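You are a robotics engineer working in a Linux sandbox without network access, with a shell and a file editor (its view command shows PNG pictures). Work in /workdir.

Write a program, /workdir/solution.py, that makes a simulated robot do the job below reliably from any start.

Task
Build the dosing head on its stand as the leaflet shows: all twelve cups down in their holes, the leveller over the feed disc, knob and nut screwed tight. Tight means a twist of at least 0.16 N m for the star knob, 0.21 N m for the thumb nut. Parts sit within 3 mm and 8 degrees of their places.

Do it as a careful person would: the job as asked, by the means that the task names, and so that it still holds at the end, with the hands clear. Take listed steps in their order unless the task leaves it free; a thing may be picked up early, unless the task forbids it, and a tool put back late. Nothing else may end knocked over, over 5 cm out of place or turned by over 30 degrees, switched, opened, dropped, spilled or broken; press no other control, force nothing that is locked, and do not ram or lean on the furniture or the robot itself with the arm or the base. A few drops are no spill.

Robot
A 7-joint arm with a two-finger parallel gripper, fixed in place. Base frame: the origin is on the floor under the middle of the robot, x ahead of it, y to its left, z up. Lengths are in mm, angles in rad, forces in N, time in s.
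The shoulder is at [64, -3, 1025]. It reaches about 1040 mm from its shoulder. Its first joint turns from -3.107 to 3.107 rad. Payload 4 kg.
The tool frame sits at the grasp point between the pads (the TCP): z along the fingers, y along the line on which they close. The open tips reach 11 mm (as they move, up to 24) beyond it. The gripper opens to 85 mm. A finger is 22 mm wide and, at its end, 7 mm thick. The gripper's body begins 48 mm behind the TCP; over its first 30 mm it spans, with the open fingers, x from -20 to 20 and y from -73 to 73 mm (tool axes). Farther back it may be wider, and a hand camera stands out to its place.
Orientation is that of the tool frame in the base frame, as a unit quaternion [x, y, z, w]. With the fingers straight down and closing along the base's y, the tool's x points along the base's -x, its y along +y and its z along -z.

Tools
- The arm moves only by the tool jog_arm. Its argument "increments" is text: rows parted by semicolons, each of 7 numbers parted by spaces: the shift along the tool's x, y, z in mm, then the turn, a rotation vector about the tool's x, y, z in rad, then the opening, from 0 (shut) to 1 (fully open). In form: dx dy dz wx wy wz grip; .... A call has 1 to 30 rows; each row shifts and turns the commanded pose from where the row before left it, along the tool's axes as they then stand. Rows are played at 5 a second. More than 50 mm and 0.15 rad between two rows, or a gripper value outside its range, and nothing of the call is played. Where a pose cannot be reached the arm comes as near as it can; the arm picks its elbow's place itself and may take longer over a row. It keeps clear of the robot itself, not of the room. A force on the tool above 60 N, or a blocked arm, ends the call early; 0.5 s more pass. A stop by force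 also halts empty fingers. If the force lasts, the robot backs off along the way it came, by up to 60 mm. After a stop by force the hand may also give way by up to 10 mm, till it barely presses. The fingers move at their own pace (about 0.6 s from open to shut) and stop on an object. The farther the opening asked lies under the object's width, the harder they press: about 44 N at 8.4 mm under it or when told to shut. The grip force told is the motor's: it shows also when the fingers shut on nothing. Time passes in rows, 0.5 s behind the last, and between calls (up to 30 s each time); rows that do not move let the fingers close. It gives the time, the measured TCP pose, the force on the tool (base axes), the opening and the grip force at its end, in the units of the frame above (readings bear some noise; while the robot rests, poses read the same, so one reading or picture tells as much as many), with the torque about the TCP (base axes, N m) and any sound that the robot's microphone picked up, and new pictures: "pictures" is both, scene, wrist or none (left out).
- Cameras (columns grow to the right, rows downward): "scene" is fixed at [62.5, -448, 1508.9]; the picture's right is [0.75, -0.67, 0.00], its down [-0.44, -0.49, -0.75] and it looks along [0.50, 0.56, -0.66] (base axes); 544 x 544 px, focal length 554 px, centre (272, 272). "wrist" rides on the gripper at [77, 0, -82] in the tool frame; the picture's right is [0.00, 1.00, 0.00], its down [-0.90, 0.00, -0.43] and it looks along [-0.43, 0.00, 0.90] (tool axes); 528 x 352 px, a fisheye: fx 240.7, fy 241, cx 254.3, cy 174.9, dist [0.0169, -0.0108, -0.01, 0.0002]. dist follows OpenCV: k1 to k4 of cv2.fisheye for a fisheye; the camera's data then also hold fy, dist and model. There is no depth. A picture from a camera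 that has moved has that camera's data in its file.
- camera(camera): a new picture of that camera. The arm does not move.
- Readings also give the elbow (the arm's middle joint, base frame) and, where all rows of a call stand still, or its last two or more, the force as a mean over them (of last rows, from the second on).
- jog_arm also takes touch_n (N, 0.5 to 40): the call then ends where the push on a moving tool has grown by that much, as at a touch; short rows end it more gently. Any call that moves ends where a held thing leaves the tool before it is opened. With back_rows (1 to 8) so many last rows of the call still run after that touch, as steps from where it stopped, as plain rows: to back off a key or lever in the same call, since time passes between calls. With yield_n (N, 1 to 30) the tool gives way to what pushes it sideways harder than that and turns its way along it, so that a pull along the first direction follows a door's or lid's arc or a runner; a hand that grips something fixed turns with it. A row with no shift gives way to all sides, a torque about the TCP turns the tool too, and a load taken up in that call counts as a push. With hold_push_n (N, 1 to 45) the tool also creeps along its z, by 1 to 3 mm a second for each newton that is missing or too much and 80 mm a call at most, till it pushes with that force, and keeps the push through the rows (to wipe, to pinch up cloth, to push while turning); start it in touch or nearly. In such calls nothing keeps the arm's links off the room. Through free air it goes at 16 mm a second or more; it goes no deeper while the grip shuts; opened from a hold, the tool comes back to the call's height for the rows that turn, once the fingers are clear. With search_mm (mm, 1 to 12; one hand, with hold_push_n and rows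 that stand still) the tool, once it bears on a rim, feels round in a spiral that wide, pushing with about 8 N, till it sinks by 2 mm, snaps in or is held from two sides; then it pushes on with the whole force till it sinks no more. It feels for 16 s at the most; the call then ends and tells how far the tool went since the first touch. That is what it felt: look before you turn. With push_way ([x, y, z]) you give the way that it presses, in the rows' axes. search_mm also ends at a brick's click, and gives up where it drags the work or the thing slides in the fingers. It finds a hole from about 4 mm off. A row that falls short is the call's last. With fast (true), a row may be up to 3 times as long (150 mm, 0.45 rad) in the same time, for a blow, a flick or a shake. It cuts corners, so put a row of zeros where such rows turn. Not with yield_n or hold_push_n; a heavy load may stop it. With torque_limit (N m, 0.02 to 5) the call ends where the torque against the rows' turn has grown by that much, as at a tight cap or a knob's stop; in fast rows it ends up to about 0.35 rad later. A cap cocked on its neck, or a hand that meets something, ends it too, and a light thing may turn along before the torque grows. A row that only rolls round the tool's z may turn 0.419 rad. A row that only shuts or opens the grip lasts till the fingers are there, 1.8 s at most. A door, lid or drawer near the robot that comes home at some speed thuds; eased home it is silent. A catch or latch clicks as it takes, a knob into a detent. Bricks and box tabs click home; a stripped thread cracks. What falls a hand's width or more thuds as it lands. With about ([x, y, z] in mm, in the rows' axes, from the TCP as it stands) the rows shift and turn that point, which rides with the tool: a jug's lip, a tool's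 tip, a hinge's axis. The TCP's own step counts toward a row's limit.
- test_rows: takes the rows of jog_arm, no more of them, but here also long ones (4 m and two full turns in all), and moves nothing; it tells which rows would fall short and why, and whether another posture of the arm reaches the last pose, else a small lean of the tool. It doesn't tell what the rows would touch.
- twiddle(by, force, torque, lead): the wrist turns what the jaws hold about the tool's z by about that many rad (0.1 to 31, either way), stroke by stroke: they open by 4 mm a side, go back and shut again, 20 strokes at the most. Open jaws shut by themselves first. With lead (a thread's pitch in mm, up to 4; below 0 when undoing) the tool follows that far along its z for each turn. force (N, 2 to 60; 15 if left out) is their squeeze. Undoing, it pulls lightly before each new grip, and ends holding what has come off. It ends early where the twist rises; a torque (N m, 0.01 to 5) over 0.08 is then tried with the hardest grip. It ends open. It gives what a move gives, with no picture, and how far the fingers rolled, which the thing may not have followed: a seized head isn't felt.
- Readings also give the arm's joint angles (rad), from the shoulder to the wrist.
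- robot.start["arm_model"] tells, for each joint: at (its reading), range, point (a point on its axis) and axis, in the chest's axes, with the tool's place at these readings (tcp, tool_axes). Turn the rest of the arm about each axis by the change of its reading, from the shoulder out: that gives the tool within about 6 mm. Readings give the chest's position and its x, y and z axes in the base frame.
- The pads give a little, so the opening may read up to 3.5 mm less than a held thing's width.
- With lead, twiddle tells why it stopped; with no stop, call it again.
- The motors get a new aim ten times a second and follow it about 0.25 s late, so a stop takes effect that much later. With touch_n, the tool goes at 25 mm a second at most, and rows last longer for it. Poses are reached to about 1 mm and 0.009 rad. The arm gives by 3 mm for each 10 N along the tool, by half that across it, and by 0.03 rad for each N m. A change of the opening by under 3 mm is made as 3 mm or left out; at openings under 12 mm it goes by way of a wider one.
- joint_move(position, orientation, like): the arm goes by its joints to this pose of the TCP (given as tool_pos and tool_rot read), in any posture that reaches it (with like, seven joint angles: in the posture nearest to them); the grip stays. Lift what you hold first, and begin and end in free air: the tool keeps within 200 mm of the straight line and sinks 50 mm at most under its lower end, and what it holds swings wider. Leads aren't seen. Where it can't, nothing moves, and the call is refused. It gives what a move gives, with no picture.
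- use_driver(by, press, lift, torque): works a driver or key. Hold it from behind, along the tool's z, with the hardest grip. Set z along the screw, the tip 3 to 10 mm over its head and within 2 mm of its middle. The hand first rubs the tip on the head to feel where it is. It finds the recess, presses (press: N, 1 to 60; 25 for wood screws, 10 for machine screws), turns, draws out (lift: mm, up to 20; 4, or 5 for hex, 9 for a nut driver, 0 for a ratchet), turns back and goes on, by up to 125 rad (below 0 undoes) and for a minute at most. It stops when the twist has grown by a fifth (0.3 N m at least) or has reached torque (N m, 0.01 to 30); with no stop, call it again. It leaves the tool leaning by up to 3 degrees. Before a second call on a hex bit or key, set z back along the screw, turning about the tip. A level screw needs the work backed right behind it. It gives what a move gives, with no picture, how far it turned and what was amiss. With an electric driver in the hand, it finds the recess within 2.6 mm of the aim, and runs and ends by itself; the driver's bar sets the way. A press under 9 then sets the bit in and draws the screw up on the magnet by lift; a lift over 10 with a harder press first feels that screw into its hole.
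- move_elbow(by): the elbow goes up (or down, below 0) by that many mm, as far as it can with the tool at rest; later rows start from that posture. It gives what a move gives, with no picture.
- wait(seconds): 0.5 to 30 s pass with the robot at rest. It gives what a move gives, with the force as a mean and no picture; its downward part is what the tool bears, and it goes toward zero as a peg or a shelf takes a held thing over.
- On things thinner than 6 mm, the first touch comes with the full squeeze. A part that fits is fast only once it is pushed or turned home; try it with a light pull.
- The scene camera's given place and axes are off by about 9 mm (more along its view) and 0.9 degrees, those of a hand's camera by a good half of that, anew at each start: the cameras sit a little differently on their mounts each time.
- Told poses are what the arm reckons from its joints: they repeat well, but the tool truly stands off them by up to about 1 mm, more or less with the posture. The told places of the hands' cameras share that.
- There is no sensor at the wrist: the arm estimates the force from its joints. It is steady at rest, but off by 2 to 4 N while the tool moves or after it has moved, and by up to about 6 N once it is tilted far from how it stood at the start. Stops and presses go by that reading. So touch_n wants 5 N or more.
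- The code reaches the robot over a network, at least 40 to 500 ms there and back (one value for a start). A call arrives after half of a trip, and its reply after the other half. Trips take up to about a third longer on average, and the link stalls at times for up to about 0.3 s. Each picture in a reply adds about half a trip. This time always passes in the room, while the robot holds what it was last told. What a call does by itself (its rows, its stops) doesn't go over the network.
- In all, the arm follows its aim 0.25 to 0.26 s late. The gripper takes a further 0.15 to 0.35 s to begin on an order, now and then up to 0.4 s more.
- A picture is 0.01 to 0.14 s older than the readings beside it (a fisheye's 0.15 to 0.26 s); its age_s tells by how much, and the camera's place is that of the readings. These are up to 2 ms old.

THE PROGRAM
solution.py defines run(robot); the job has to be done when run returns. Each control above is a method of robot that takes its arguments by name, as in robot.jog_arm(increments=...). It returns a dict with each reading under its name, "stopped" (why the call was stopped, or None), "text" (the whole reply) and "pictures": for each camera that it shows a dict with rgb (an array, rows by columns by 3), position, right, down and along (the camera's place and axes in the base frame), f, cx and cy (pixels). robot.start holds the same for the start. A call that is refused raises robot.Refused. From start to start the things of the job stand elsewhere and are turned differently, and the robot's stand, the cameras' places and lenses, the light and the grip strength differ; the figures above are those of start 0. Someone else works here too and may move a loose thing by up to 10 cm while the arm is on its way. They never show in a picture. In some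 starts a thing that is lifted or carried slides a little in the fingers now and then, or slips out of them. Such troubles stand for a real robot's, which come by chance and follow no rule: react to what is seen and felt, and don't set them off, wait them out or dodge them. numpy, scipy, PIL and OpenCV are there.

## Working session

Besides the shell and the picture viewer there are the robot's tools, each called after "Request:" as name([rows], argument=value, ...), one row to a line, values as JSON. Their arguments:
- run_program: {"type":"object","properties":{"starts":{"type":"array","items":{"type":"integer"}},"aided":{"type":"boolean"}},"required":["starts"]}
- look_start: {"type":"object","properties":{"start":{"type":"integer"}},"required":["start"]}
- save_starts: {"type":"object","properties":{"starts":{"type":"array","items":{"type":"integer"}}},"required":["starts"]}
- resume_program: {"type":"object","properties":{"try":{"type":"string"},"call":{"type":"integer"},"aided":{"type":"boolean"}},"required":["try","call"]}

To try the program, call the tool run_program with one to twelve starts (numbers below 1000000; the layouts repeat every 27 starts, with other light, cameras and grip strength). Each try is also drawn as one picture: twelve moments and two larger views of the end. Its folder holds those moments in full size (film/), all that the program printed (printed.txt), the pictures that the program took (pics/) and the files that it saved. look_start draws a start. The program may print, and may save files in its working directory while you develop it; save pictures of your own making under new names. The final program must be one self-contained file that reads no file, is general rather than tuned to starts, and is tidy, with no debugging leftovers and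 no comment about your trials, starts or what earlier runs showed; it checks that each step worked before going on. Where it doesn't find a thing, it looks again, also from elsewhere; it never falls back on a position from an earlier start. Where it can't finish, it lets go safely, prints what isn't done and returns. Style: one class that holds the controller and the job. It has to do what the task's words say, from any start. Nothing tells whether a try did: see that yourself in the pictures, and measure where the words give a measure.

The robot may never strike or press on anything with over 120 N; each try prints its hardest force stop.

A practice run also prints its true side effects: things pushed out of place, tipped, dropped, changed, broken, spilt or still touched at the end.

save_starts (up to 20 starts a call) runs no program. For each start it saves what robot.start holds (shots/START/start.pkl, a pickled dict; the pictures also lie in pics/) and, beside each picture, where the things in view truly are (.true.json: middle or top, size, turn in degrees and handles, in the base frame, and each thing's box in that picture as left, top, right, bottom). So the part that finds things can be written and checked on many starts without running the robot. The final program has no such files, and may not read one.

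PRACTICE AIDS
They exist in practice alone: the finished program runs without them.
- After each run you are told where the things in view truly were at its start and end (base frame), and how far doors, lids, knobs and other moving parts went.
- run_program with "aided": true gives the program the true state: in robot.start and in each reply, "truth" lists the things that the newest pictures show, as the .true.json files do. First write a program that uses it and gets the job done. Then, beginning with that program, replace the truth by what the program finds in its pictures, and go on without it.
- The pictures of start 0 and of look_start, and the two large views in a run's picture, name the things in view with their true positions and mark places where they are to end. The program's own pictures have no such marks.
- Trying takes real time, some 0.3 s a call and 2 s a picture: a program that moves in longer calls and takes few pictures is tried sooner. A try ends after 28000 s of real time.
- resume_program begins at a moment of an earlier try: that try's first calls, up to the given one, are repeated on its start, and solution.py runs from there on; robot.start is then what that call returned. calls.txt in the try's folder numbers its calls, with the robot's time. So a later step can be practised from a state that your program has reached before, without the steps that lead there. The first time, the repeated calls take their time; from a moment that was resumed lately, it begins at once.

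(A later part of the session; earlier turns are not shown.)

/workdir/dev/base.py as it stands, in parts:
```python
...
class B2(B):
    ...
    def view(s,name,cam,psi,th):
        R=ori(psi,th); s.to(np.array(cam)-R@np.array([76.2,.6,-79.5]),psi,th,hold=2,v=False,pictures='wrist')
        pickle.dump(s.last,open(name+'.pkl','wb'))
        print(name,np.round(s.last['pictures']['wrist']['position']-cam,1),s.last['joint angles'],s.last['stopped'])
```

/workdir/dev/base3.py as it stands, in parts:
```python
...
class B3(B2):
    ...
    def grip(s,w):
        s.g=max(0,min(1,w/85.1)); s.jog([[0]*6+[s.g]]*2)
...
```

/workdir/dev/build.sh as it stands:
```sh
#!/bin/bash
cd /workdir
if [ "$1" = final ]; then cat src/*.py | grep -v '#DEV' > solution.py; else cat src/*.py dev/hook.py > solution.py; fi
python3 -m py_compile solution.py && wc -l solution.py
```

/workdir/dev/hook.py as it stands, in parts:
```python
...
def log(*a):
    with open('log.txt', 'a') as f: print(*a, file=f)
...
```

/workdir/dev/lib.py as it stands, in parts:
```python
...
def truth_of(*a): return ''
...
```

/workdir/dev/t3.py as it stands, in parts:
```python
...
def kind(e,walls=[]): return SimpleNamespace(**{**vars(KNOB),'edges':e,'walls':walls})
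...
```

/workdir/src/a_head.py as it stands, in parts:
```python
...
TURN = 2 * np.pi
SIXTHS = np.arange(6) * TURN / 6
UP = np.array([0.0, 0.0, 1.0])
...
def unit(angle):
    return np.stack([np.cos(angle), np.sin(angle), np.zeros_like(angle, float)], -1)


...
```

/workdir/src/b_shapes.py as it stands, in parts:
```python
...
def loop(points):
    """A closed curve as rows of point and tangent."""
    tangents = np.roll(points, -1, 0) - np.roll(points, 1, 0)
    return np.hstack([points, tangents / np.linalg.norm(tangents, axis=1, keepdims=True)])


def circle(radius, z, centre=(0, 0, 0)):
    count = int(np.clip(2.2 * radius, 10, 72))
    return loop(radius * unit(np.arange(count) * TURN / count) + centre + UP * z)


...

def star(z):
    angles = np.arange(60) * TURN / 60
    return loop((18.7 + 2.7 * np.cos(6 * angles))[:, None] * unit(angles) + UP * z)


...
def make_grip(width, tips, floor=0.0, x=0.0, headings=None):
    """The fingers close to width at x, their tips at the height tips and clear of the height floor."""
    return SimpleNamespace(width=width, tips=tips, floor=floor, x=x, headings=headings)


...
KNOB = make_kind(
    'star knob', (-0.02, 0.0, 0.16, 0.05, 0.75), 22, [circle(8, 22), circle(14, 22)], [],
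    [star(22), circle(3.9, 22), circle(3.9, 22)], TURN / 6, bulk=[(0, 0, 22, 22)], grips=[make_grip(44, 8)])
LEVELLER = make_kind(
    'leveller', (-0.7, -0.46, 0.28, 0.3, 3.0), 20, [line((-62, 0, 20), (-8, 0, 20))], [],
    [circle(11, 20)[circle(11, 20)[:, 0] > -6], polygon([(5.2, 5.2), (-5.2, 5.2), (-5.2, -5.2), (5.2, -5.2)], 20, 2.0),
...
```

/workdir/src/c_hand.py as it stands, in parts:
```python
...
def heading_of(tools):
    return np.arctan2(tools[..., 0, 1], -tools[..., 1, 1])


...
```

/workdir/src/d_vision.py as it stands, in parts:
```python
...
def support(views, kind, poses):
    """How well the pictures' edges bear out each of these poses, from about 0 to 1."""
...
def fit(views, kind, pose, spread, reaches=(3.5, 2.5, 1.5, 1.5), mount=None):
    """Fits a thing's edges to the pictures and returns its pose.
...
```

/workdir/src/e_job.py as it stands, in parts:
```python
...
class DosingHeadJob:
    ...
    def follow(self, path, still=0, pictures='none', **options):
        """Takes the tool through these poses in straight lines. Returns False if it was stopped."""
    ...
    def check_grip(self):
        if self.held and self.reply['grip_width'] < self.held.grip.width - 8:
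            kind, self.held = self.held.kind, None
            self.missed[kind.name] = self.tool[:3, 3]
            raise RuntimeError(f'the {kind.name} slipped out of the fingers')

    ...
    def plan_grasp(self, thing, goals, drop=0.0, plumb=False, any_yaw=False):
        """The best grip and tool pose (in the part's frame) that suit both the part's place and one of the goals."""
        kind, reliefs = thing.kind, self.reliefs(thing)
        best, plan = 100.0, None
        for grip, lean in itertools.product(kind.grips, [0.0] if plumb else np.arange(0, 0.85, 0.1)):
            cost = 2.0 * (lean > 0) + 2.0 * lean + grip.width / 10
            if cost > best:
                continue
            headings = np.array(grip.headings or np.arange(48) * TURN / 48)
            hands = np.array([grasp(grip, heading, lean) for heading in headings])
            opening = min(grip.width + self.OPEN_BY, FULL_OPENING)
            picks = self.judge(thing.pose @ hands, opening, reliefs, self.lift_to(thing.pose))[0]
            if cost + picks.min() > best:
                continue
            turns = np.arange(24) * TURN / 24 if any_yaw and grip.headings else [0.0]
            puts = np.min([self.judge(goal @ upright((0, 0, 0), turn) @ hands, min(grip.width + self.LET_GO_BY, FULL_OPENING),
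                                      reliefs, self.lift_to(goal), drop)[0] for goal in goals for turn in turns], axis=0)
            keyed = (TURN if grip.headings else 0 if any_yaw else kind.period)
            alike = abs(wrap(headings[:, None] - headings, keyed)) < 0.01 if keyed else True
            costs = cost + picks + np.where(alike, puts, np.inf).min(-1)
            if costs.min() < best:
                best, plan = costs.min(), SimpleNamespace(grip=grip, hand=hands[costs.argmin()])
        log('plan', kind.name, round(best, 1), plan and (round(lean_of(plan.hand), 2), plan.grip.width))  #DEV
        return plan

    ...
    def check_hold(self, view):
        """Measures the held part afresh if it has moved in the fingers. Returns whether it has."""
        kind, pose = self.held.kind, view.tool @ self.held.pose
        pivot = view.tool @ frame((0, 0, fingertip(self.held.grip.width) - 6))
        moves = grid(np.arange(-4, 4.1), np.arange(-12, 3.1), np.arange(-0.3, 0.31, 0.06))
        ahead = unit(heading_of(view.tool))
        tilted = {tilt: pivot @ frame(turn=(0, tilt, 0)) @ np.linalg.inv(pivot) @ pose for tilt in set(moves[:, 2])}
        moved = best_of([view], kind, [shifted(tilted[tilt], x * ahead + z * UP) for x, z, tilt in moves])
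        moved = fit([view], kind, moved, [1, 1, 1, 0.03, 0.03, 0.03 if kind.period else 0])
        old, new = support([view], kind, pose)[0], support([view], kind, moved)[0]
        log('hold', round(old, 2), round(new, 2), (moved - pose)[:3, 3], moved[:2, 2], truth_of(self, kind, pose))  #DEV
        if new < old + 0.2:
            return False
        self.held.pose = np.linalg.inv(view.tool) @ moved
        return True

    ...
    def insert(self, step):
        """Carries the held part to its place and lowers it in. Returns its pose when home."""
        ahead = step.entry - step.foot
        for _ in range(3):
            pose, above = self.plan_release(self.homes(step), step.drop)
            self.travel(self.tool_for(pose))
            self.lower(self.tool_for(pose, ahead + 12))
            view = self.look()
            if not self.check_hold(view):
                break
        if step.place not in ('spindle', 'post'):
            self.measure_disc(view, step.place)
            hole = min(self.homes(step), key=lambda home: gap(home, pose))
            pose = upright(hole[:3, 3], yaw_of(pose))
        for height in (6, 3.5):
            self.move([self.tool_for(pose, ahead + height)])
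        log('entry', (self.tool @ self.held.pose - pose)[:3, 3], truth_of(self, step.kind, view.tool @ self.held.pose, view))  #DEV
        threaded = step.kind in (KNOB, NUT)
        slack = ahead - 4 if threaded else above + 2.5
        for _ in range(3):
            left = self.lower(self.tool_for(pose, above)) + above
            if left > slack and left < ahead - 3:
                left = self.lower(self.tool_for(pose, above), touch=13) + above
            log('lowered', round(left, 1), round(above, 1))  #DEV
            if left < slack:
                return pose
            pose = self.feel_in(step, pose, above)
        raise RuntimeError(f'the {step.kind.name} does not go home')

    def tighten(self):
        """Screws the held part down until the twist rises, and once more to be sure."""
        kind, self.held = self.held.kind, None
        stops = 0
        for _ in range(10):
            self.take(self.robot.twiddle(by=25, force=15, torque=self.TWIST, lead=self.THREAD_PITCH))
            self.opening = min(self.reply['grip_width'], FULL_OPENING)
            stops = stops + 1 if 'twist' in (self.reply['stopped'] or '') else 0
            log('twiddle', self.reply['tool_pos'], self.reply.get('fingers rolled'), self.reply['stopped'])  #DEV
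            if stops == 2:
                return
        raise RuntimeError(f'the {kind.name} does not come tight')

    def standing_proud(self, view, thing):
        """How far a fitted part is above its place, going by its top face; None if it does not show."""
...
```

```bash
cd /workdir && python3 - <<'E'
import re
def sub(f,a,b):
    s=open(f).read(); assert s.count(a)==1,(f,a,s.count(a)); open(f,'w').write(s.replace(a,b))
B='src/b_shapes.py'; J='src/e_job.py'
sub(B,'''def star(z):
    angles = np.arange(60) * TURN / 60
    return loop((18.7 + 2.7 * np.cos(6 * angles))[:, None] * unit(angles) + UP * z)''','''def star(radius, z):
    angles = np.arange(60) * TURN / 60
    return loop(radius * (1 + 0.145 * np.cos(6 * angles))[:, None] * unit(angles) + UP * z)''')
sub(B,'''[circle(8, 22), circle(14, 22)], [],
    [star(22), circle(3.9, 22), circle(3.9, 22)], TURN / 6, bulk=[(0, 0, 22, 22)], grips=[make_grip(44, 8)])''','''[circle(8, 22), circle(14, 22)], [],
    [star(17.7, 22), star(18.6, 10.5)] + [circle(3.8, 22)] * 3, TURN / 6, bulk=[(0, 0, 22, 22)],
    grips=[make_grip(39, 8, headings=tuple(SIXTHS))])
KNOB.walls = [(0, 16, 12, 22)]''')
sub(J,"keyed = (TURN if grip.headings else 0 if any_yaw else kind.period)","keyed = kind.period if not any_yaw else TURN if grip.headings else 0")
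sub(J,'''        old, new = support([view], kind, pose)[0], support([view], kind, moved)[0]
        log('hold', round(old, 2), round(new, 2), (moved - pose)[:3, 3], moved[:2, 2], truth_of(self, kind, pose))  #DEV
        if new < old + 0.2:
            return False
''','''        settled = fit([view], kind, pose, [0.3, 0.3, 1.0, 0, 0, 0.01 if kind.period else 0])
        old, new = support([view], kind, settled)[0], support([view], kind, moved)[0]
        log('hold', support([view], kind, pose).round(2), round(old, 2), (settled - pose)[:3, 3], round(new, 2), (moved - pose)[:3, 3], moved[:2, 2], truth_of(self, kind, pose), round(heading_of(view.tool), 2))  #DEV
        if new < old + 0.25:
            self.held.pose = np.linalg.inv(view.tool) @ settled
            return False
        log('MOVED')  #DEV
''')
sub(J,'''        slack = ahead - 4 if threaded else above + 2.5''','''        slack = 12.5 if threaded else above + 2.5''')
sub(J,'''            if stops == 2:
                return
''','''            if stops == 2:
                return
            if 'nothing' in (self.reply['stopped'] or ''):
                break
''')
sub(J,'''        kind, self.held = self.held.kind, None
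        stops = 0
''','''        self.follow([], still=3, hold_push_n=8, search_mm=3)
        log('thread search', (self.tool @ self.held.pose)[:3, 3], self.reply['stopped'])  #DEV
        kind, self.held = self.held.kind, None
        stops = 0
''')
E
dev/build.sh
```

```text
1247 solution.py
```

Request:
run_program(starts=[1,2,3,11], aided=true)

```text
start 1: the program ran to its end; ended at 1324 s after 431 calls; force stops 0; side effects: none; picture: runs/014_start1/film.png
truly, at the start (base frame, mm): thrust bush middle [374.0, 365.0, 748.0], turned 171.0 degrees; cup disc middle [608.0, 515.0, 753.0], turned 51.0 degrees; wide cup middle [330.0, 521.0, 754.0], turned 117.0 degrees; wide cup middle [395.0, 299.0, 754.0], turned 62.0 degrees; wide cup middle [317.0, 592.0, 754.0], turned -7.0 degrees; wide cup middle [698.0, 296.0, 754.0], turned -129.0 degrees; wide cup middle [479.0, 660.0, 754.0], turned 159.0 degrees; wide cup middle [405.0, 672.0, 754.0], turned 62.0 degrees; dose spacer middle [318.0, 10.0, 746.0], turned -33.0 degrees; feed disc middle [556.0, -9.0, 752.0], turned -65.0 degrees; narrow cup middle [440.0, 192.0, 763.0], turned 55.0 degrees; narrow cup middle [421.0, 37.0, 763.0], turned -78.0 degrees; narrow cup middle [384.0, -88.0, 763.0], turned 5.0 degrees; narrow cup middle [744.0, -185.0, 763.0], turned 39.0 degrees; narrow cup middle [376.0, 115.0, 763.0], turned -90.0 degrees; narrow cup middle [574.0, -171.0, 763.0], turned -42.0 degrees
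truly, at the end (base frame, mm): cup disc middle [565.0, 260.0, 787.0], turned -29.0 degrees; wide cup middle [591.0, 305.0, 773.0], turned 55.0 degrees; wide cup middle [540.0, 215.0, 773.0], turned -9.0 degrees; wide cup middle [514.0, 260.0, 773.0], turned 68.0 degrees; wide cup middle [539.0, 304.0, 773.0], turned -45.0 degrees; feed disc middle [565.0, 260.0, 824.0], turned -30.0 degrees; narrow cup middle [514.0, 260.0, 799.0], turned 49.0 degrees; narrow cup middle [538.0, 214.0, 809.0], turned -73.0 degrees; narrow cup middle [540.0, 304.0, 799.0], turned 98.0 degrees; narrow cup middle [592.0, 305.0, 799.0], turned 132.0 degrees; narrow cup middle [592.0, 214.0, 799.0], turned -128.0 degrees; narrow cup middle [617.0, 259.0, 799.0], turned 2.0 degrees; post sleeve middle [565.0, 162.0, 811.0], turned 156.0 degrees; leaf leveller middle [565.0, 190.0, 835.0], turned -90.0 degrees; star knob middle [565.0, 260.0, 848.0], turned 120.0 degrees; thumb nut middle [565.0, 163.0, 854.0], turned 60.0 degrees
The dosing head is built.

start 2: the program ran to its end; ended at 1197 s after 420 calls; force stops 0; side effects: none; picture: runs/014_start2/film.png
truly, at the start (base frame, mm): thrust bush middle [532.0, 419.0, 748.0], turned 146.0 degrees; cup disc middle [720.0, 415.0, 753.0], turned 88.0 degrees; wide cup middle [557.0, 169.0, 754.0], turned -27.0 degrees; wide cup middle [597.0, 352.0, 754.0], turned 116.0 degrees; wide cup middle [458.0, 502.0, 754.0], turned -150.0 degrees; wide cup middle [568.0, 498.0, 754.0], turned -170.0 degrees; wide cup middle [524.0, 574.0, 754.0], turned 41.0 degrees; wide cup middle [433.0, 604.0, 754.0], turned -87.0 degrees; dose spacer middle [519.0, 252.0, 746.0], turned 40.0 degrees; feed disc middle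 [704.0, 3.0, 752.0], turned -9.0 degrees; narrow cup middle [493.0, -84.0, 763.0], turned 177.0 degrees; narrow cup middle [504.0, -167.0, 763.0], turned -124.0 degrees; narrow cup middle [432.0, -82.0, 763.0], turned -120.0 degrees; narrow cup middle [594.0, -167.0, 763.0], turned 141.0 degrees; narrow cup middle [553.0, -105.0, 763.0], turned -120.0 degrees; narrow cup middle [493.0, 113.0, 763.0], turned 153.0 degrees
truly, at the end (base frame, mm): cup disc middle [665.0, 210.0, 787.0], turned 92.0 degrees; wide cup middle [640.0, 164.0, 773.0], turned -139.0 degrees; wide cup middle [613.0, 209.0, 773.0], turned -13.0 degrees; wide cup middle [692.0, 166.0, 773.0], turned -84.0 degrees; feed disc middle [665.0, 210.0, 824.0], turned 29.0 degrees; narrow cup middle [692.0, 255.0, 810.0], turned -136.0 degrees; narrow cup middle [691.0, 164.0, 810.0], turned -125.0 degrees; narrow cup middle [717.0, 210.0, 800.0], turned -82.0 degrees; narrow cup middle [639.0, 165.0, 799.0], turned -138.0 degrees; narrow cup middle [613.0, 210.0, 799.0], turned -43.0 degrees; narrow cup middle [639.0, 254.0, 800.0], turned 114.0 degrees; post sleeve middle [665.0, 112.0, 811.0], turned 79.0 degrees; leaf leveller middle [665.0, 140.0, 835.0], turned -91.0 degrees; star knob middle [665.0, 210.0, 848.0], turned 60.0 degrees; thumb nut middle [665.0, 113.0, 854.0], turned 75.0 degrees; dosing head leaflet middle [951.0, 154.0, 873.0], turned -92.0 degrees
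Setback: the arm did not arrive (None).
The dosing head is built.

start 3: the program ran to its end; ended at 1242 s after 410 calls; force stops 0; side effects: none; picture: runs/014_start3/film.png
truly, at the start (base frame, mm): thrust bush middle [411.0, 198.0, 748.0], turned 40.0 degrees; cup disc middle [431.0, 421.0, 753.0], turned -25.0 degrees; wide cup middle [199.0, 472.0, 754.0], turned 58.0 degrees; wide cup middle [212.0, 280.0, 754.0], turned -80.0 degrees; wide cup middle [327.0, 552.0, 754.0], turned 179.0 degrees; wide cup middle [348.0, 297.0, 754.0], turned 66.0 degrees; wide cup middle [495.0, 125.0, 754.0], turned -115.0 degrees; wide cup middle [265.0, 377.0, 754.0], turned -150.0 degrees; dose spacer middle [523.0, 25.0, 746.0], turned -137.0 degrees; feed disc middle [782.0, 131.0, 752.0], turned 26.0 degrees; narrow cup middle [817.0, -16.0, 763.0], turned -55.0 degrees; narrow cup middle [622.0, -104.0, 763.0], turned -1.0 degrees; narrow cup middle [688.0, -44.0, 763.0], turned -43.0 degrees; narrow cup middle [654.0, 59.0, 763.0], turned 80.0 degrees; narrow cup middle [928.0, -22.0, 763.0], turned 70.0 degrees; narrow cup middle [729.0, -115.0, 763.0], turned 161.0 degrees
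truly, at the end (base frame, mm): cup disc middle [605.0, 265.0, 787.0], turned -46.0 degrees; wide cup middle [568.0, 228.0, 773.0], turned -17.0 degrees; wide cup middle [618.0, 215.0, 773.0], turned 89.0 degrees; feed disc middle [605.0, 265.0, 824.0], turned 16.0 degrees; narrow cup middle [642.0, 302.0, 799.0], turned 12.0 degrees; narrow cup middle [619.0, 215.0, 799.0], turned 80.0 degrees; narrow cup middle [554.0, 279.0, 799.0], turned -30.0 degrees; narrow cup middle [591.0, 315.0, 799.0], turned 133.0 degrees; narrow cup middle [655.0, 252.0, 799.0], turned 62.0 degrees; narrow cup middle [568.0, 228.0, 799.0], turned -166.0 degrees; post sleeve middle [673.0, 196.0, 811.0], turned -117.0 degrees; leaf leveller middle [654.0, 216.0, 835.0], turned -46.0 degrees; star knob middle [605.0, 265.0, 848.0], turned 44.0 degrees; thumb nut middle [673.0, 197.0, 854.0], turned 57.0 degrees; dosing head leaflet middle [840.0, 387.0, 873.0], turned -41.0 degrees
The dosing head is built.

start 11: the program ran to its end; ended at 1314 s after 491 calls; force stops 0; side effects: none; picture: runs/014_start11/film.png
truly, at the start (base frame, mm): thrust bush middle [532.0, 381.0, 748.0], turned -57.0 degrees; cup disc middle [700.0, 482.0, 753.0], turned -123.0 degrees; wide cup middle [474.0, 371.0, 754.0], turned -10.0 degrees; wide cup middle [592.0, 634.0, 754.0], turned 135.0 degrees; wide cup middle [490.0, 475.0, 754.0], turned 63.0 degrees; wide cup middle [564.0, 309.0, 754.0], turned 92.0 degrees; wide cup middle [486.0, 544.0, 754.0], turned -165.0 degrees; wide cup middle [714.0, 279.0, 754.0], turned 178.0 degrees; dose spacer middle [436.0, 19.0, 746.0], turned -34.0 degrees; feed disc middle [635.0, -70.0, 752.0], turned -4.0 degrees; narrow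 cup middle [494.0, 245.0, 763.0], turned 20.0 degrees; narrow cup middle [472.0, -237.0, 763.0], turned -110.0 degrees; narrow cup middle [475.0, -48.0, 763.0], turned -80.0 degrees; narrow cup middle [479.0, -169.0, 763.0], turned 157.0 degrees; narrow cup middle [552.0, 181.0, 763.0], turned -13.0 degrees; narrow cup middle [625.0, -363.0, 763.0], turned -127.0 degrees
truly, at the end (base frame, mm): cup disc middle [665.0, 160.0, 787.0], turned -90.0 degrees; wide cup middle [639.0, 115.0, 773.0], turned 66.0 degrees; wide cup middle [613.0, 160.0, 773.0], turned 135.0 degrees; feed disc middle [665.0, 160.0, 824.0], turned 30.0 degrees; narrow cup middle [691.0, 115.0, 799.0], turned -43.0 degrees; narrow cup middle [639.0, 206.0, 809.0], turned -101.0 degrees; narrow cup middle [718.0, 160.0, 799.0], turned -39.0 degrees; narrow cup middle [692.0, 205.0, 799.0], turned -134.0 degrees; narrow cup middle [639.0, 116.0, 799.0], turned -144.0 degrees; narrow cup middle [614.0, 161.0, 799.0], turned -75.0 degrees; post sleeve middle [665.0, 62.0, 811.0], turned 131.0 degrees; leaf leveller middle [665.0, 90.0, 835.0], turned -90.0 degrees; star knob middle [665.0, 160.0, 848.0], turned 60.0 degrees; thumb nut middle [665.0, 63.0, 854.0], turned 165.0 degrees; dosing head leaflet middle [898.0, 128.0, 873.0], turned -83.0 degrees
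The dosing head is built.
```

```bash
cd /workdir && for s in 1 2 3 11; do echo == $s; grep -E '^(calib|leaflet|SETB|MOVED|forget|  !|search|probe|thread|twiddle|sleeve|END)' runs/014_start$s/log.txt | cut -c1-200; done
```

```text
== 1
calibrated [565.06 260.59 739.49] -1.5713666898495589 [-2.09  4.   -3.87] [0.77]
leaflet [(0.738301157951355, array([753.33, 285.15]), np.float64(1.498446600591948))]
forget thumb nut [460. 412.]
forget cup disc [608. 515.]
probe -1.1 1.3471114790620887e-16 0
forget wide cup [456. 408.]
forget thumb nut [461. 411.]
  ! call 193 420.2 [592.1, 212.1, 805.1] 36.8 ['the tool went since the first touch: [-0.7, -3.8, -15.0]', 'stopped in row 3: it sank and bears again, or is held from two sides; the commanded pose is 
search [-0.03 -3.22  6.87] stopped in row 3: it sank and bears again, or is held from two sides; the commanded pose is now the measured one
  ! call 300 650.4 [540.8, 216.0, 843.6] 31.7 ['the tool went since the first touch: [2.1, 0.4, -5.7]', 'stopped in row 3: it sank and bears again, or is held from two sides; the commanded pose is now
search [ 3.13  1.2  10.26] stopped in row 3: it sank and bears again, or is held from two sides; the commanded pose is now the measured one
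  ! call 320 699.4 [537.2, 305.9, 849.9] 30.7 ['the tool went since the first touch: [-3.5, -0.8, -24.1]', 'stopped in row 3: it sank and bears again, or is held from two sides; the commanded pose is 
search [-2.64 -1.93 16.06] stopped in row 3: it sank and bears again, or is held from two sides; the commanded pose is now the measured one
  ! call 358 771.9 [564.2, 259.7, 874.1] 38.1 ['the tool went since the first touch: [-1.6, -1.9, -8.1]', 'stopped in row 3: it sank and bears again, or is held from two sides; the commanded pose is n
search [-0.95 -1.28  8.03] stopped in row 3: it sank and bears again, or is held from two sides; the commanded pose is now the measured one
  ! call 360 790.7 [564.5, 259.8, 873.8] 38.1 ['the tool went since the first touch: [0.3, 0.0, -0.3]']
thread search [563.94 259.28 843.23] None
twiddle [564.5, 259.6, 870.4] 15.882 None
twiddle [564.2, 260.4, 869.1] 12.566 None
twiddle [564.9, 260.6, 868.0] 8.762 the twist at the wrist rose to the torque asked for
twiddle [564.9, 260.9, 868.1] 0.0 the twist at the wrist rose to the torque asked for
sleeve [565.   163.59] [564.69 163.68]
  ! call 399 1061.5 [563.3, 185.5, 875.7] 16.0 ['the tool went since the first touch: [-1.9, -3.2, -15.6]', 'stopped in row 3: it sank and bears again, or is held from two sides; the commanded pose is
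search [-0.72 -3.07 19.88] stopped in row 3: it sank and bears again, or is held from two sides; the commanded pose is now the measured one
  ! call 423 1121.8 [565.4, 162.9, 880.3] 29.4 ['the tool went since the first touch: [0.5, -0.3, -1.2]']
search [ 0.49 -0.44  8.7 ] None
  ! call 425 1131.0 [565.4, 162.9, 878.3] 29.4 ['the tool went since the first touch: [-0.3, -0.2, -1.0]', 'stopped in row 3: it sank and bears again, or is held from two sides; the commanded pose is 
thread search [565.92 163.21 850.19] stopped in row 3: it sank and bears again, or is held from two sides; the commanded pose is now the measured one
twiddle [564.9, 162.6, 875.1] 15.882 None
twiddle [564.5, 163.3, 872.9] 12.566 None
twiddle [564.4, 163.2, 871.0] 8.988 the twist at the wrist rose to the torque asked for
twiddle [565.2, 163.6, 871.0] 0.017 the twist at the wrist rose to the torque asked for
END cpu 56 left 0
== 2
calibrated [664.77 209.39 739.39] -1.5723738067862147 [ -0.2   -0.46 -16.13] [0.79]
leaflet [(0.8015894293785095, array([856.75, 157.03]), np.float64(-2.5338729698014393))]
probe -0.5499999999999998 0.9526279441628827 0
  ! call 180 355.0 [687.7, 254.5, 804.8] 37.5 ['the tool went since the first touch: [-4.5, -1.5, 0.0]']
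search [-3.61 -1.01  7.31] None
forget narrow cup [ 594. -167.]
  ! call 275 528.3 [687.9, 166.2, 845.0] 30.8 ['the tool went since the first touch: [-3.9, 0.4, -4.5]']
search [-1.74 -0.12 12.01] None
SETBACK the arm did not arrive (None)
  ! call 313 606.3 [694.8, 254.2, 848.3] 31.5 ['the tool went since the first touch: [3.5, 0.6, -0.8]']
search [ 3.62  1.99 14.93] None
MOVED
probe 0 0 0
  ! call 354 687.0 [665.0, 210.2, 874.0] 38.0 ['the tool went since the first touch: [-0.2, 0.1, -0.3]']
thread search [665.11 210.04 842.99] None
twiddle [664.9, 209.9, 871.2] 15.708 None
twiddle [665.1, 210.1, 870.0] 12.566 None
twiddle [664.9, 209.5, 868.3] 8.919 the twist at the wrist rose to the torque asked for
twiddle [664.9, 209.5, 868.3] 0.0 the twist at the wrist rose to the torque asked for
sleeve [664.62 112.39] [664.91 112.26]
forget leveller [531. 789.]
  ! call 414 998.7 [665.4, 113.2, 879.8] 27.6 ['the tool went since the first touch: [-0.1, -0.1, -0.6]']
thread search [665.75 113.15 851.96] None
twiddle [664.7, 113.6, 877.6] 15.708 None
twiddle [665.3, 113.1, 875.3] 12.566 None
twiddle [665.7, 113.1, 872.8] 9.268 the twist at the wrist rose to the torque asked for
twiddle [665.8, 113.1, 872.9] 0.017 the twist at the wrist rose to the torque asked for
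END cpu 53 left 0
== 3
calibrated [603.86 264.95 739.4 ] -0.7895890299588031 [4.22 8.06 0.12] [0.77]
leaflet [(0.7666104435920715, array([787.68, 307.41]), np.float64(48.351349681721736))]
forget wide cup [494. 125.]
forget wide cup [379. 272.]
  ! call 141 312.9 [551.5, 280.3, 804.5] 36.7 ['the tool went since the first touch: [-3.4, 2.7, -14.8]', 'stopped in row 3: it sank and bears again, or is held from two sides; the commanded pose is n
search [-2.73  2.19  5.72] stopped in row 3: it sank and bears again, or is held from two sides; the commanded pose is now the measured one
forget thumb nut [598. -37.]
  ! call 332 699.5 [604.3, 265.3, 873.2] 38.1 ['the tool went since the first touch: [0.3, 0.0, -0.3]']
thread search [604.19 265.05 843.09] None
twiddle [603.9, 264.7, 870.3] 15.533 None
twiddle [604.4, 265.2, 868.2] 12.566 None
twiddle [604.6, 265.8, 868.5] 9.477 the twist at the wrist rose to the torque asked for
twiddle [605.1, 265.6, 868.6] 0.017 the twist at the wrist rose to the torque asked for
sleeve [672.16 196.07] [672.35 196.08]
  ! call 384 1002.2 [655.7, 212.9, 855.7] 16.1 ['the tool went since the first touch: [1.7, -1.2, -35.1]', 'stopped in row 3: it sank and bears again, or is held from two sides; the commanded pose is 
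search [ 1.6  -0.88  0.58] stopped in row 3: it sank and bears again, or is held from two sides; the commanded pose is now the measured one
  ! call 404 1040.8 [672.1, 196.8, 880.7] 29.9 ['the tool went since the first touch: [-0.4, -0.1, -0.1]', 'stopped in row 3: it sank and bears again, or is held from two sides; the commanded pose is 
thread search [673.16 196.34 852.84] stopped in row 3: it sank and bears again, or is held from two sides; the commanded pose is now the measured one
twiddle [672.5, 197.1, 876.8] 15.533 None
twiddle [672.6, 197.0, 874.5] 12.566 None
twiddle [672.7, 196.5, 871.2] 9.006 the twist at the wrist rose to the torque asked for
twiddle [672.7, 196.1, 871.3] 0.017 the twist at the wrist rose to the torque asked for
END cpu 52 left 0
== 11
calibrated [665.11 159.26 739.52] -1.5711427055714364 [-1.4   1.29 -7.  ] [0.77]
leaflet [(0.7927335500717163, array([803.94, 126.87]), np.float64(5.983658939375955))]
probe 0 0 0
  ! call 140 290.3 [638.0, 109.8, 809.8] 37.6 ['the tool went since the first touch: [-2.6, -4.8, -10.2]', 'stopped in row 3: it sank and bears again, or is held from two sides; the commanded pose is 
search [-2.07 -5.04 11.42] stopped in row 3: it sank and bears again, or is held from two sides; the commanded pose is now the measured one
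  ! call 143 302.2 [639.9, 111.9, 804.6] 37.6 ['the tool went since the first touch: [1.3, 2.6, -3.8]', 'stopped in row 3: it sank and bears again, or is held from two sides; the commanded pose is now
search [1.84 2.25 6.21] stopped in row 3: it sank and bears again, or is held from two sides; the commanded pose is now the measured one
  ! call 180 380.3 [690.4, 117.6, 804.8] 36.8 ['the tool went since the first touch: [-3.3, 3.4, -15.2]', 'stopped in row 3: it sank and bears again, or is held from two sides; the commanded pose is n
search [-2.84  3.6   6.65] stopped in row 3: it sank and bears again, or is held from two sides; the commanded pose is now the measured one
forget thumb nut [539.  83.]
  ! call 288 590.5 [636.1, 203.4, 850.2] 30.8 ['the tool went since the first touch: [-2.9, -0.9, 0.8]', 'stopped in row 3: it sank and bears again, or is held from two sides; the commanded pose is no
search [-1.55  0.15 16.83] stopped in row 3: it sank and bears again, or is held from two sides; the commanded pose is now the measured one
probe 2.973197264077984 -1.4318163390879397 0
forget thumb nut [540.  83.]
  ! call 406 753.7 [664.3, 159.4, 873.0] 38.0 ['the tool went since the first touch: [-1.9, -1.6, -8.3]', 'stopped in row 3: it sank and bears again, or is held from two sides; the commanded pose is n
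search [-1.61 -1.31  6.71] stopped in row 3: it sank and bears again, or is held from two sides; the commanded pose is now the measured one
  ! call 408 772.1 [664.5, 159.4, 872.6] 38.0 ['the tool went since the first touch: [0.1, 0.0, -0.4]']
thread search [663.49 157.83 841.84] None
twiddle [665.2, 159.5, 869.6] 15.882 None
twiddle [665.2, 159.9, 869.4] 12.566 None
twiddle [665.1, 159.3, 868.3] 8.744 the twist at the wrist rose to the torque asked for
twiddle [665.0, 159.6, 868.2] 0.017 the twist at the wrist rose to the torque asked for
sleeve [665.08  62.26] [664.36  62.51]
  ! call 462 1070.8 [663.2, 83.5, 874.9] 16.0 ['the tool went since the first touch: [-0.6, -3.3, -15.9]', 'stopped in row 3: it sank and bears again, or is held from two sides; the commanded pose is 
search [ 0.7  -3.49 20.27] stopped in row 3: it sank and bears again, or is held from two sides; the commanded pose is now the measured one
MOVED
  ! call 485 1122.8 [666.0, 62.8, 880.9] 27.6 ['the tool went since the first touch: [-0.1, 0.1, -0.5]']
thread search [663.69  61.4  851.99] None
twiddle [666.6, 62.7, 876.3] 15.708 None
twiddle [666.6, 62.5, 871.8] 15.708 None
twiddle [666.3, 62.6, 870.2] 5.864 the twist at the wrist rose to the torque asked for
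twiddle [666.2, 62.9, 870.5] 0.017 the twist at the wrist rose to the torque asked for
END cpu 52 left 0
```

```bash
cd /workdir && for s in 1 2 3 11; do echo == $s; grep -E '^(lowered|proud|STEP)' runs/014_start$s/log.txt | sed 's/STEP/\nS/' | tr '\n' ' ' | sed 's/ S /\n/g; s/proud [a-z]* [a-z]*/P/g; s/proud leveller/P/; s/lowered/L/g' | sed -E 's/(\.[0-9]{2})[0-9]+/\1/g' ; echo; done
```

```text
== 1

thrust bush 70.9 L 0.1 0.0 P [ 0.  0. 15.  0.] 0.66 0.61 
cup disc 119.3 L 1.9 0.0 P [0. 0. 3. 0.] 0.81 0.81 
wide cup 178.7 L 9.2 8.9 P [0. 0. 4. 0.] 0.95 0.95 
wide cup 215.7 L 8.6 8.5 P [0. 0. 0. 0.] 0.97 0.97 
wide cup 251.7 L 22.4 7.7 L 8.0 7.7 P [ 0.  0. -5.  0.] 0.94 0.93 
wide cup 303.6 L 6.7 6.0 P [ 0.  0. -3.  0.] 0.95 0.95 
wide cup 339.1 L 10.6 11.1 P [ 0.  0. -2.  0.] 0.95 0.94 
wide cup 374.4 L 22.0 11.0 L 10.2 11.0 P [ 0.  0. -6.  0.] 0.94 0.89 
dose spacer 425.3 L 0.1 0.0 P [0. 0. 0. 0.] 0.81 0.81 
feed disc 467.2 L 1.9 0.0 P [0. 0. 3. 0.] 0.79 0.77 
narrow cup 500.2 L 9.2 9.5 P [ 0.  0. -3.  0.] 0.92 0.92 
narrow cup 536.6 L 13.6 14.0 P [0. 0. 0. 0.] 0.95 0.95 
narrow cup 573.1 L 15.5 13.5 P [0. 0. 1. 0.] 0.92 0.92 
narrow cup 605.0 L 16.0 13.3 L 11.9 13.3 P [ 0.  1. 11.  0.] 0.83 0.54 
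narrow cup 655.7 L 40.5 13.9 L 15.5 13.9 P [1. 0. 0. 0.] 0.87 0.87 
narrow cup 704.6 L 15.6 13.3 P [ 0.  0. -1.  0.] 0.75 0.75 
star knob 738.0 L 16.0 0.0 L 8.0 0.0 P [0. 1. 2. 0.] 0.51 0.47 
post sleeve 988.3 L 0.7 0.0 P [0. 0. 0. 0.] 0.61 0.61 
leveller 1024.8 L 35.2 0.0 L 0.5 0.0 P[ 1.  0. -1.  0.] 0.58 0.58 
thumb nut 1067.1 L 16.1 0.0 L 7.8 0.0 P [0. 0. 3. 0.] 0.71 0.70 
== 2

thrust bush 62.3 L -0.4 0.0 P [ 0.  0. 12.  0.] 0.64 0.59 
cup disc 110.8 L 1.7 0.0 P [0. 0. 1. 0.] 0.83 0.83 
wide cup 139.8 L 8.9 9.2 P [0. 0. 1. 0.] 0.93 0.93 
wide cup 171.3 L 21.8 8.2 L 9.0 8.2 P [ 0.  0. -3.  0.] 0.94 0.94 
wide cup 214.0 L 8.0 8.0 P [ 0.  0. -2.  0.] 0.94 0.94 
wide cup 245.4 L 7.2 6.1 P [ 0.  0. -3.  0.] 0.95 0.94 
wide cup 277.8 L 11.3 11.5 P [ 0.  0. -1.  0.] 0.94 0.94 
wide cup 309.2 L 21.9 11.5 L 7.5 11.5 P [ 0.  0. -6.  0.] 0.90 0.87 
dose spacer 359.9 L -0.4 0.0 P [0. 0. 1. 0.] 0.60 0.60 
feed disc 387.2 L 1.9 0.0 P [0. 0. 0. 0.] 0.78 0.78 
narrow cup 415.6 L 15.8 13.4 P [0. 0. 2. 0.] 0.94 0.94 
narrow cup 456.5 L 15.9 13.4 P [ 0.  0. -1.  0.] 0.94 0.94 
narrow cup 486.4 L 16.5 13.9 L 12.3 13.9 
narrow cup 531.9 L 16.2 13.7 P [0. 0. 2. 0.] 0.91 0.91 
narrow cup 561.9 L 16.0 13.1 L 12.3 13.1 P [-1.  1. 12.  0.] 0.87 0.68 
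narrow cup 614.8 L 13.8 13.8 P [ 0.  0. -1.  0.] 0.97 0.97 
star knob 644.5 L 7.9 0.0 P [0. 0. 0. 0.] 0.64 0.64 
post sleeve 883.4 L 0.5 0.0 P [0. 0. 3. 0.] 0.74 0.71 
leveller 913.7 L 1.3 0.0 P[0. 0. 0. 0.] 0.55 0.55 
thumb nut 956.8 L 9.1 0.0 P [0. 0. 0. 0.] 0.74 0.74 
== 3

thrust bush 70.9 L 0.6 0.0 P [ 0.  0. 15.  0.] 0.74 0.68 
cup disc 117.3 L 1.6 0.0 P [0. 0. 1. 0.] 0.84 0.84 
wide cup 150.5 L 6.9 6.8 P [ 0.  0. -2.  0.] 0.95 0.94 
wide cup 184.1 L 7.1 6.9 P [ 0.  0. -1.  0.] 0.96 0.96 
wide cup 222.2 L 6.3 6.3 P [ 0.  0. -2.  0.] 0.97 0.97 
wide cup 269.5 L 20.9 6.1 L 6.0 6.1 P [ 0.  0. -4.  0.] 0.95 0.92 
wide cup 318.0 L 10.4 10.6 P [0. 0. 0. 0.] 0.96 0.96 
wide cup 356.9 L 10.4 10.9 P [ 0.  0. -4.  0.] 0.94 0.92 
dose spacer 392.7 L 0.8 0.0 P [ 0.  0. -1.  0.] 0.58 0.58 
feed disc 426.7 L 1.8 0.0 P [0. 0. 1. 0.] 0.81 0.81 
narrow cup 458.7 L 10.7 10.8 P [ 0.  0. -6.  0.] 0.76 0.73 
narrow cup 493.8 L 9.9 9.9 P [ 0.  0. -3.  0.] 0.80 0.79 
narrow cup 525.6 L 13.8 13.3 P [0. 0. 0. 0.] 0.84 0.84 
narrow cup 557.6 L 16.0 13.6 P [0. 0. 0. 0.] 0.85 0.85 
narrow cup 590.4 L 15.0 13.1 P [-1.  0. -2.  0.] 0.89 0.88 
narrow cup 622.5 L 16.4 13.9 P [0. 0. 0. 0.] 0.95 0.95 
star knob 655.3 L 8.0 0.0 P [ 0.  0. -1.  0.] 0.50 0.50 
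post sleeve 904.9 L 0.2 0.0 P [ 0.  0. -2.  0.] 0.63 0.60 
leveller 934.5 L 35.2 0.0 L 0.2 0.0 P[0. 1. 1. 0.] 0.60 0.60 
thumb nut 1007.0 L 9.5 0.0 P [ 0. -1.  2.  0.] 0.72 0.72 
== 11

thrust bush 69.5 L 0.3 0.0 P [ 0.  0. 12.  0.] 0.61 0.55 
cup disc 115.2 L 1.2 0.0 P [0. 0. 3. 0.] 0.80 0.80 
wide cup 147.1 L 9.2 9.3 P [0. 0. 3. 0.] 0.95 0.95 
wide cup 182.2 L 20.2 8.0 L 8.4 8.0 P [ 0.  0. -5.  0.] 0.93 0.92 
wide cup 220.1 L 7.7 7.2 P [ 0.  0. -4.  0.] 0.93 0.90 
wide cup 254.3 L 21.8 5.9 L 10.1 5.9 L 6.2 5.9 P [ 0.  0. -6.  0.] 0.92 0.88 
wide cup 307.0 L 10.9 11.5 P [ 0.  0. -4.  0.] 0.94 0.91 
wide cup 339.1 L 22.7 10.9 L 10.5 10.9 P [ 0.  0. -6.  0.] 0.96 0.86 
dose spacer 384.9 L 2.1 0.0 P [0. 0. 0. 0.] 0.60 0.60 
feed disc 418.7 L 1.7 0.0 P [0. 0. 2. 0.] 0.79 0.78 
narrow cup 452.3 L 13.1 13.3 P [0. 0. 0. 0.] 0.93 0.93 
narrow cup 485.4 L 15.8 13.7 P [ 0. -1.  0.  0.] 0.91 0.91 
narrow cup 520.4 L 15.0 13.5 P [ 0.  1. -1.  0.] 0.78 0.78 
narrow cup 552.0 L 15.9 13.4 L 13.7 13.4 P [ 0.  0. 11.  0.] 0.88 0.56 
narrow cup 661.7 L 15.8 13.5 P [-1.  1. -1.  0.] 0.72 0.72 
narrow cup 692.4 L 15.5 13.6 P [ 0. -1. -1.  0.] 0.92 0.92 
star knob 722.7 L 15.1 0.0 L 6.7 0.0 P [0. 1. 3. 0.] 0.51 0.39 
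post sleeve 968.6 L 0.9 0.0 P [0. 0. 0. 0.] 0.71 0.71 
leveller 1006.2 L 36.1 0.0 L 1.1 0.0 P[ 0.  0. -2.  0.] 0.61 0.60 
thumb nut 1076.0 L 9.0 0.0 P [0. 0. 5. 0.] 0.64 0.64 
```

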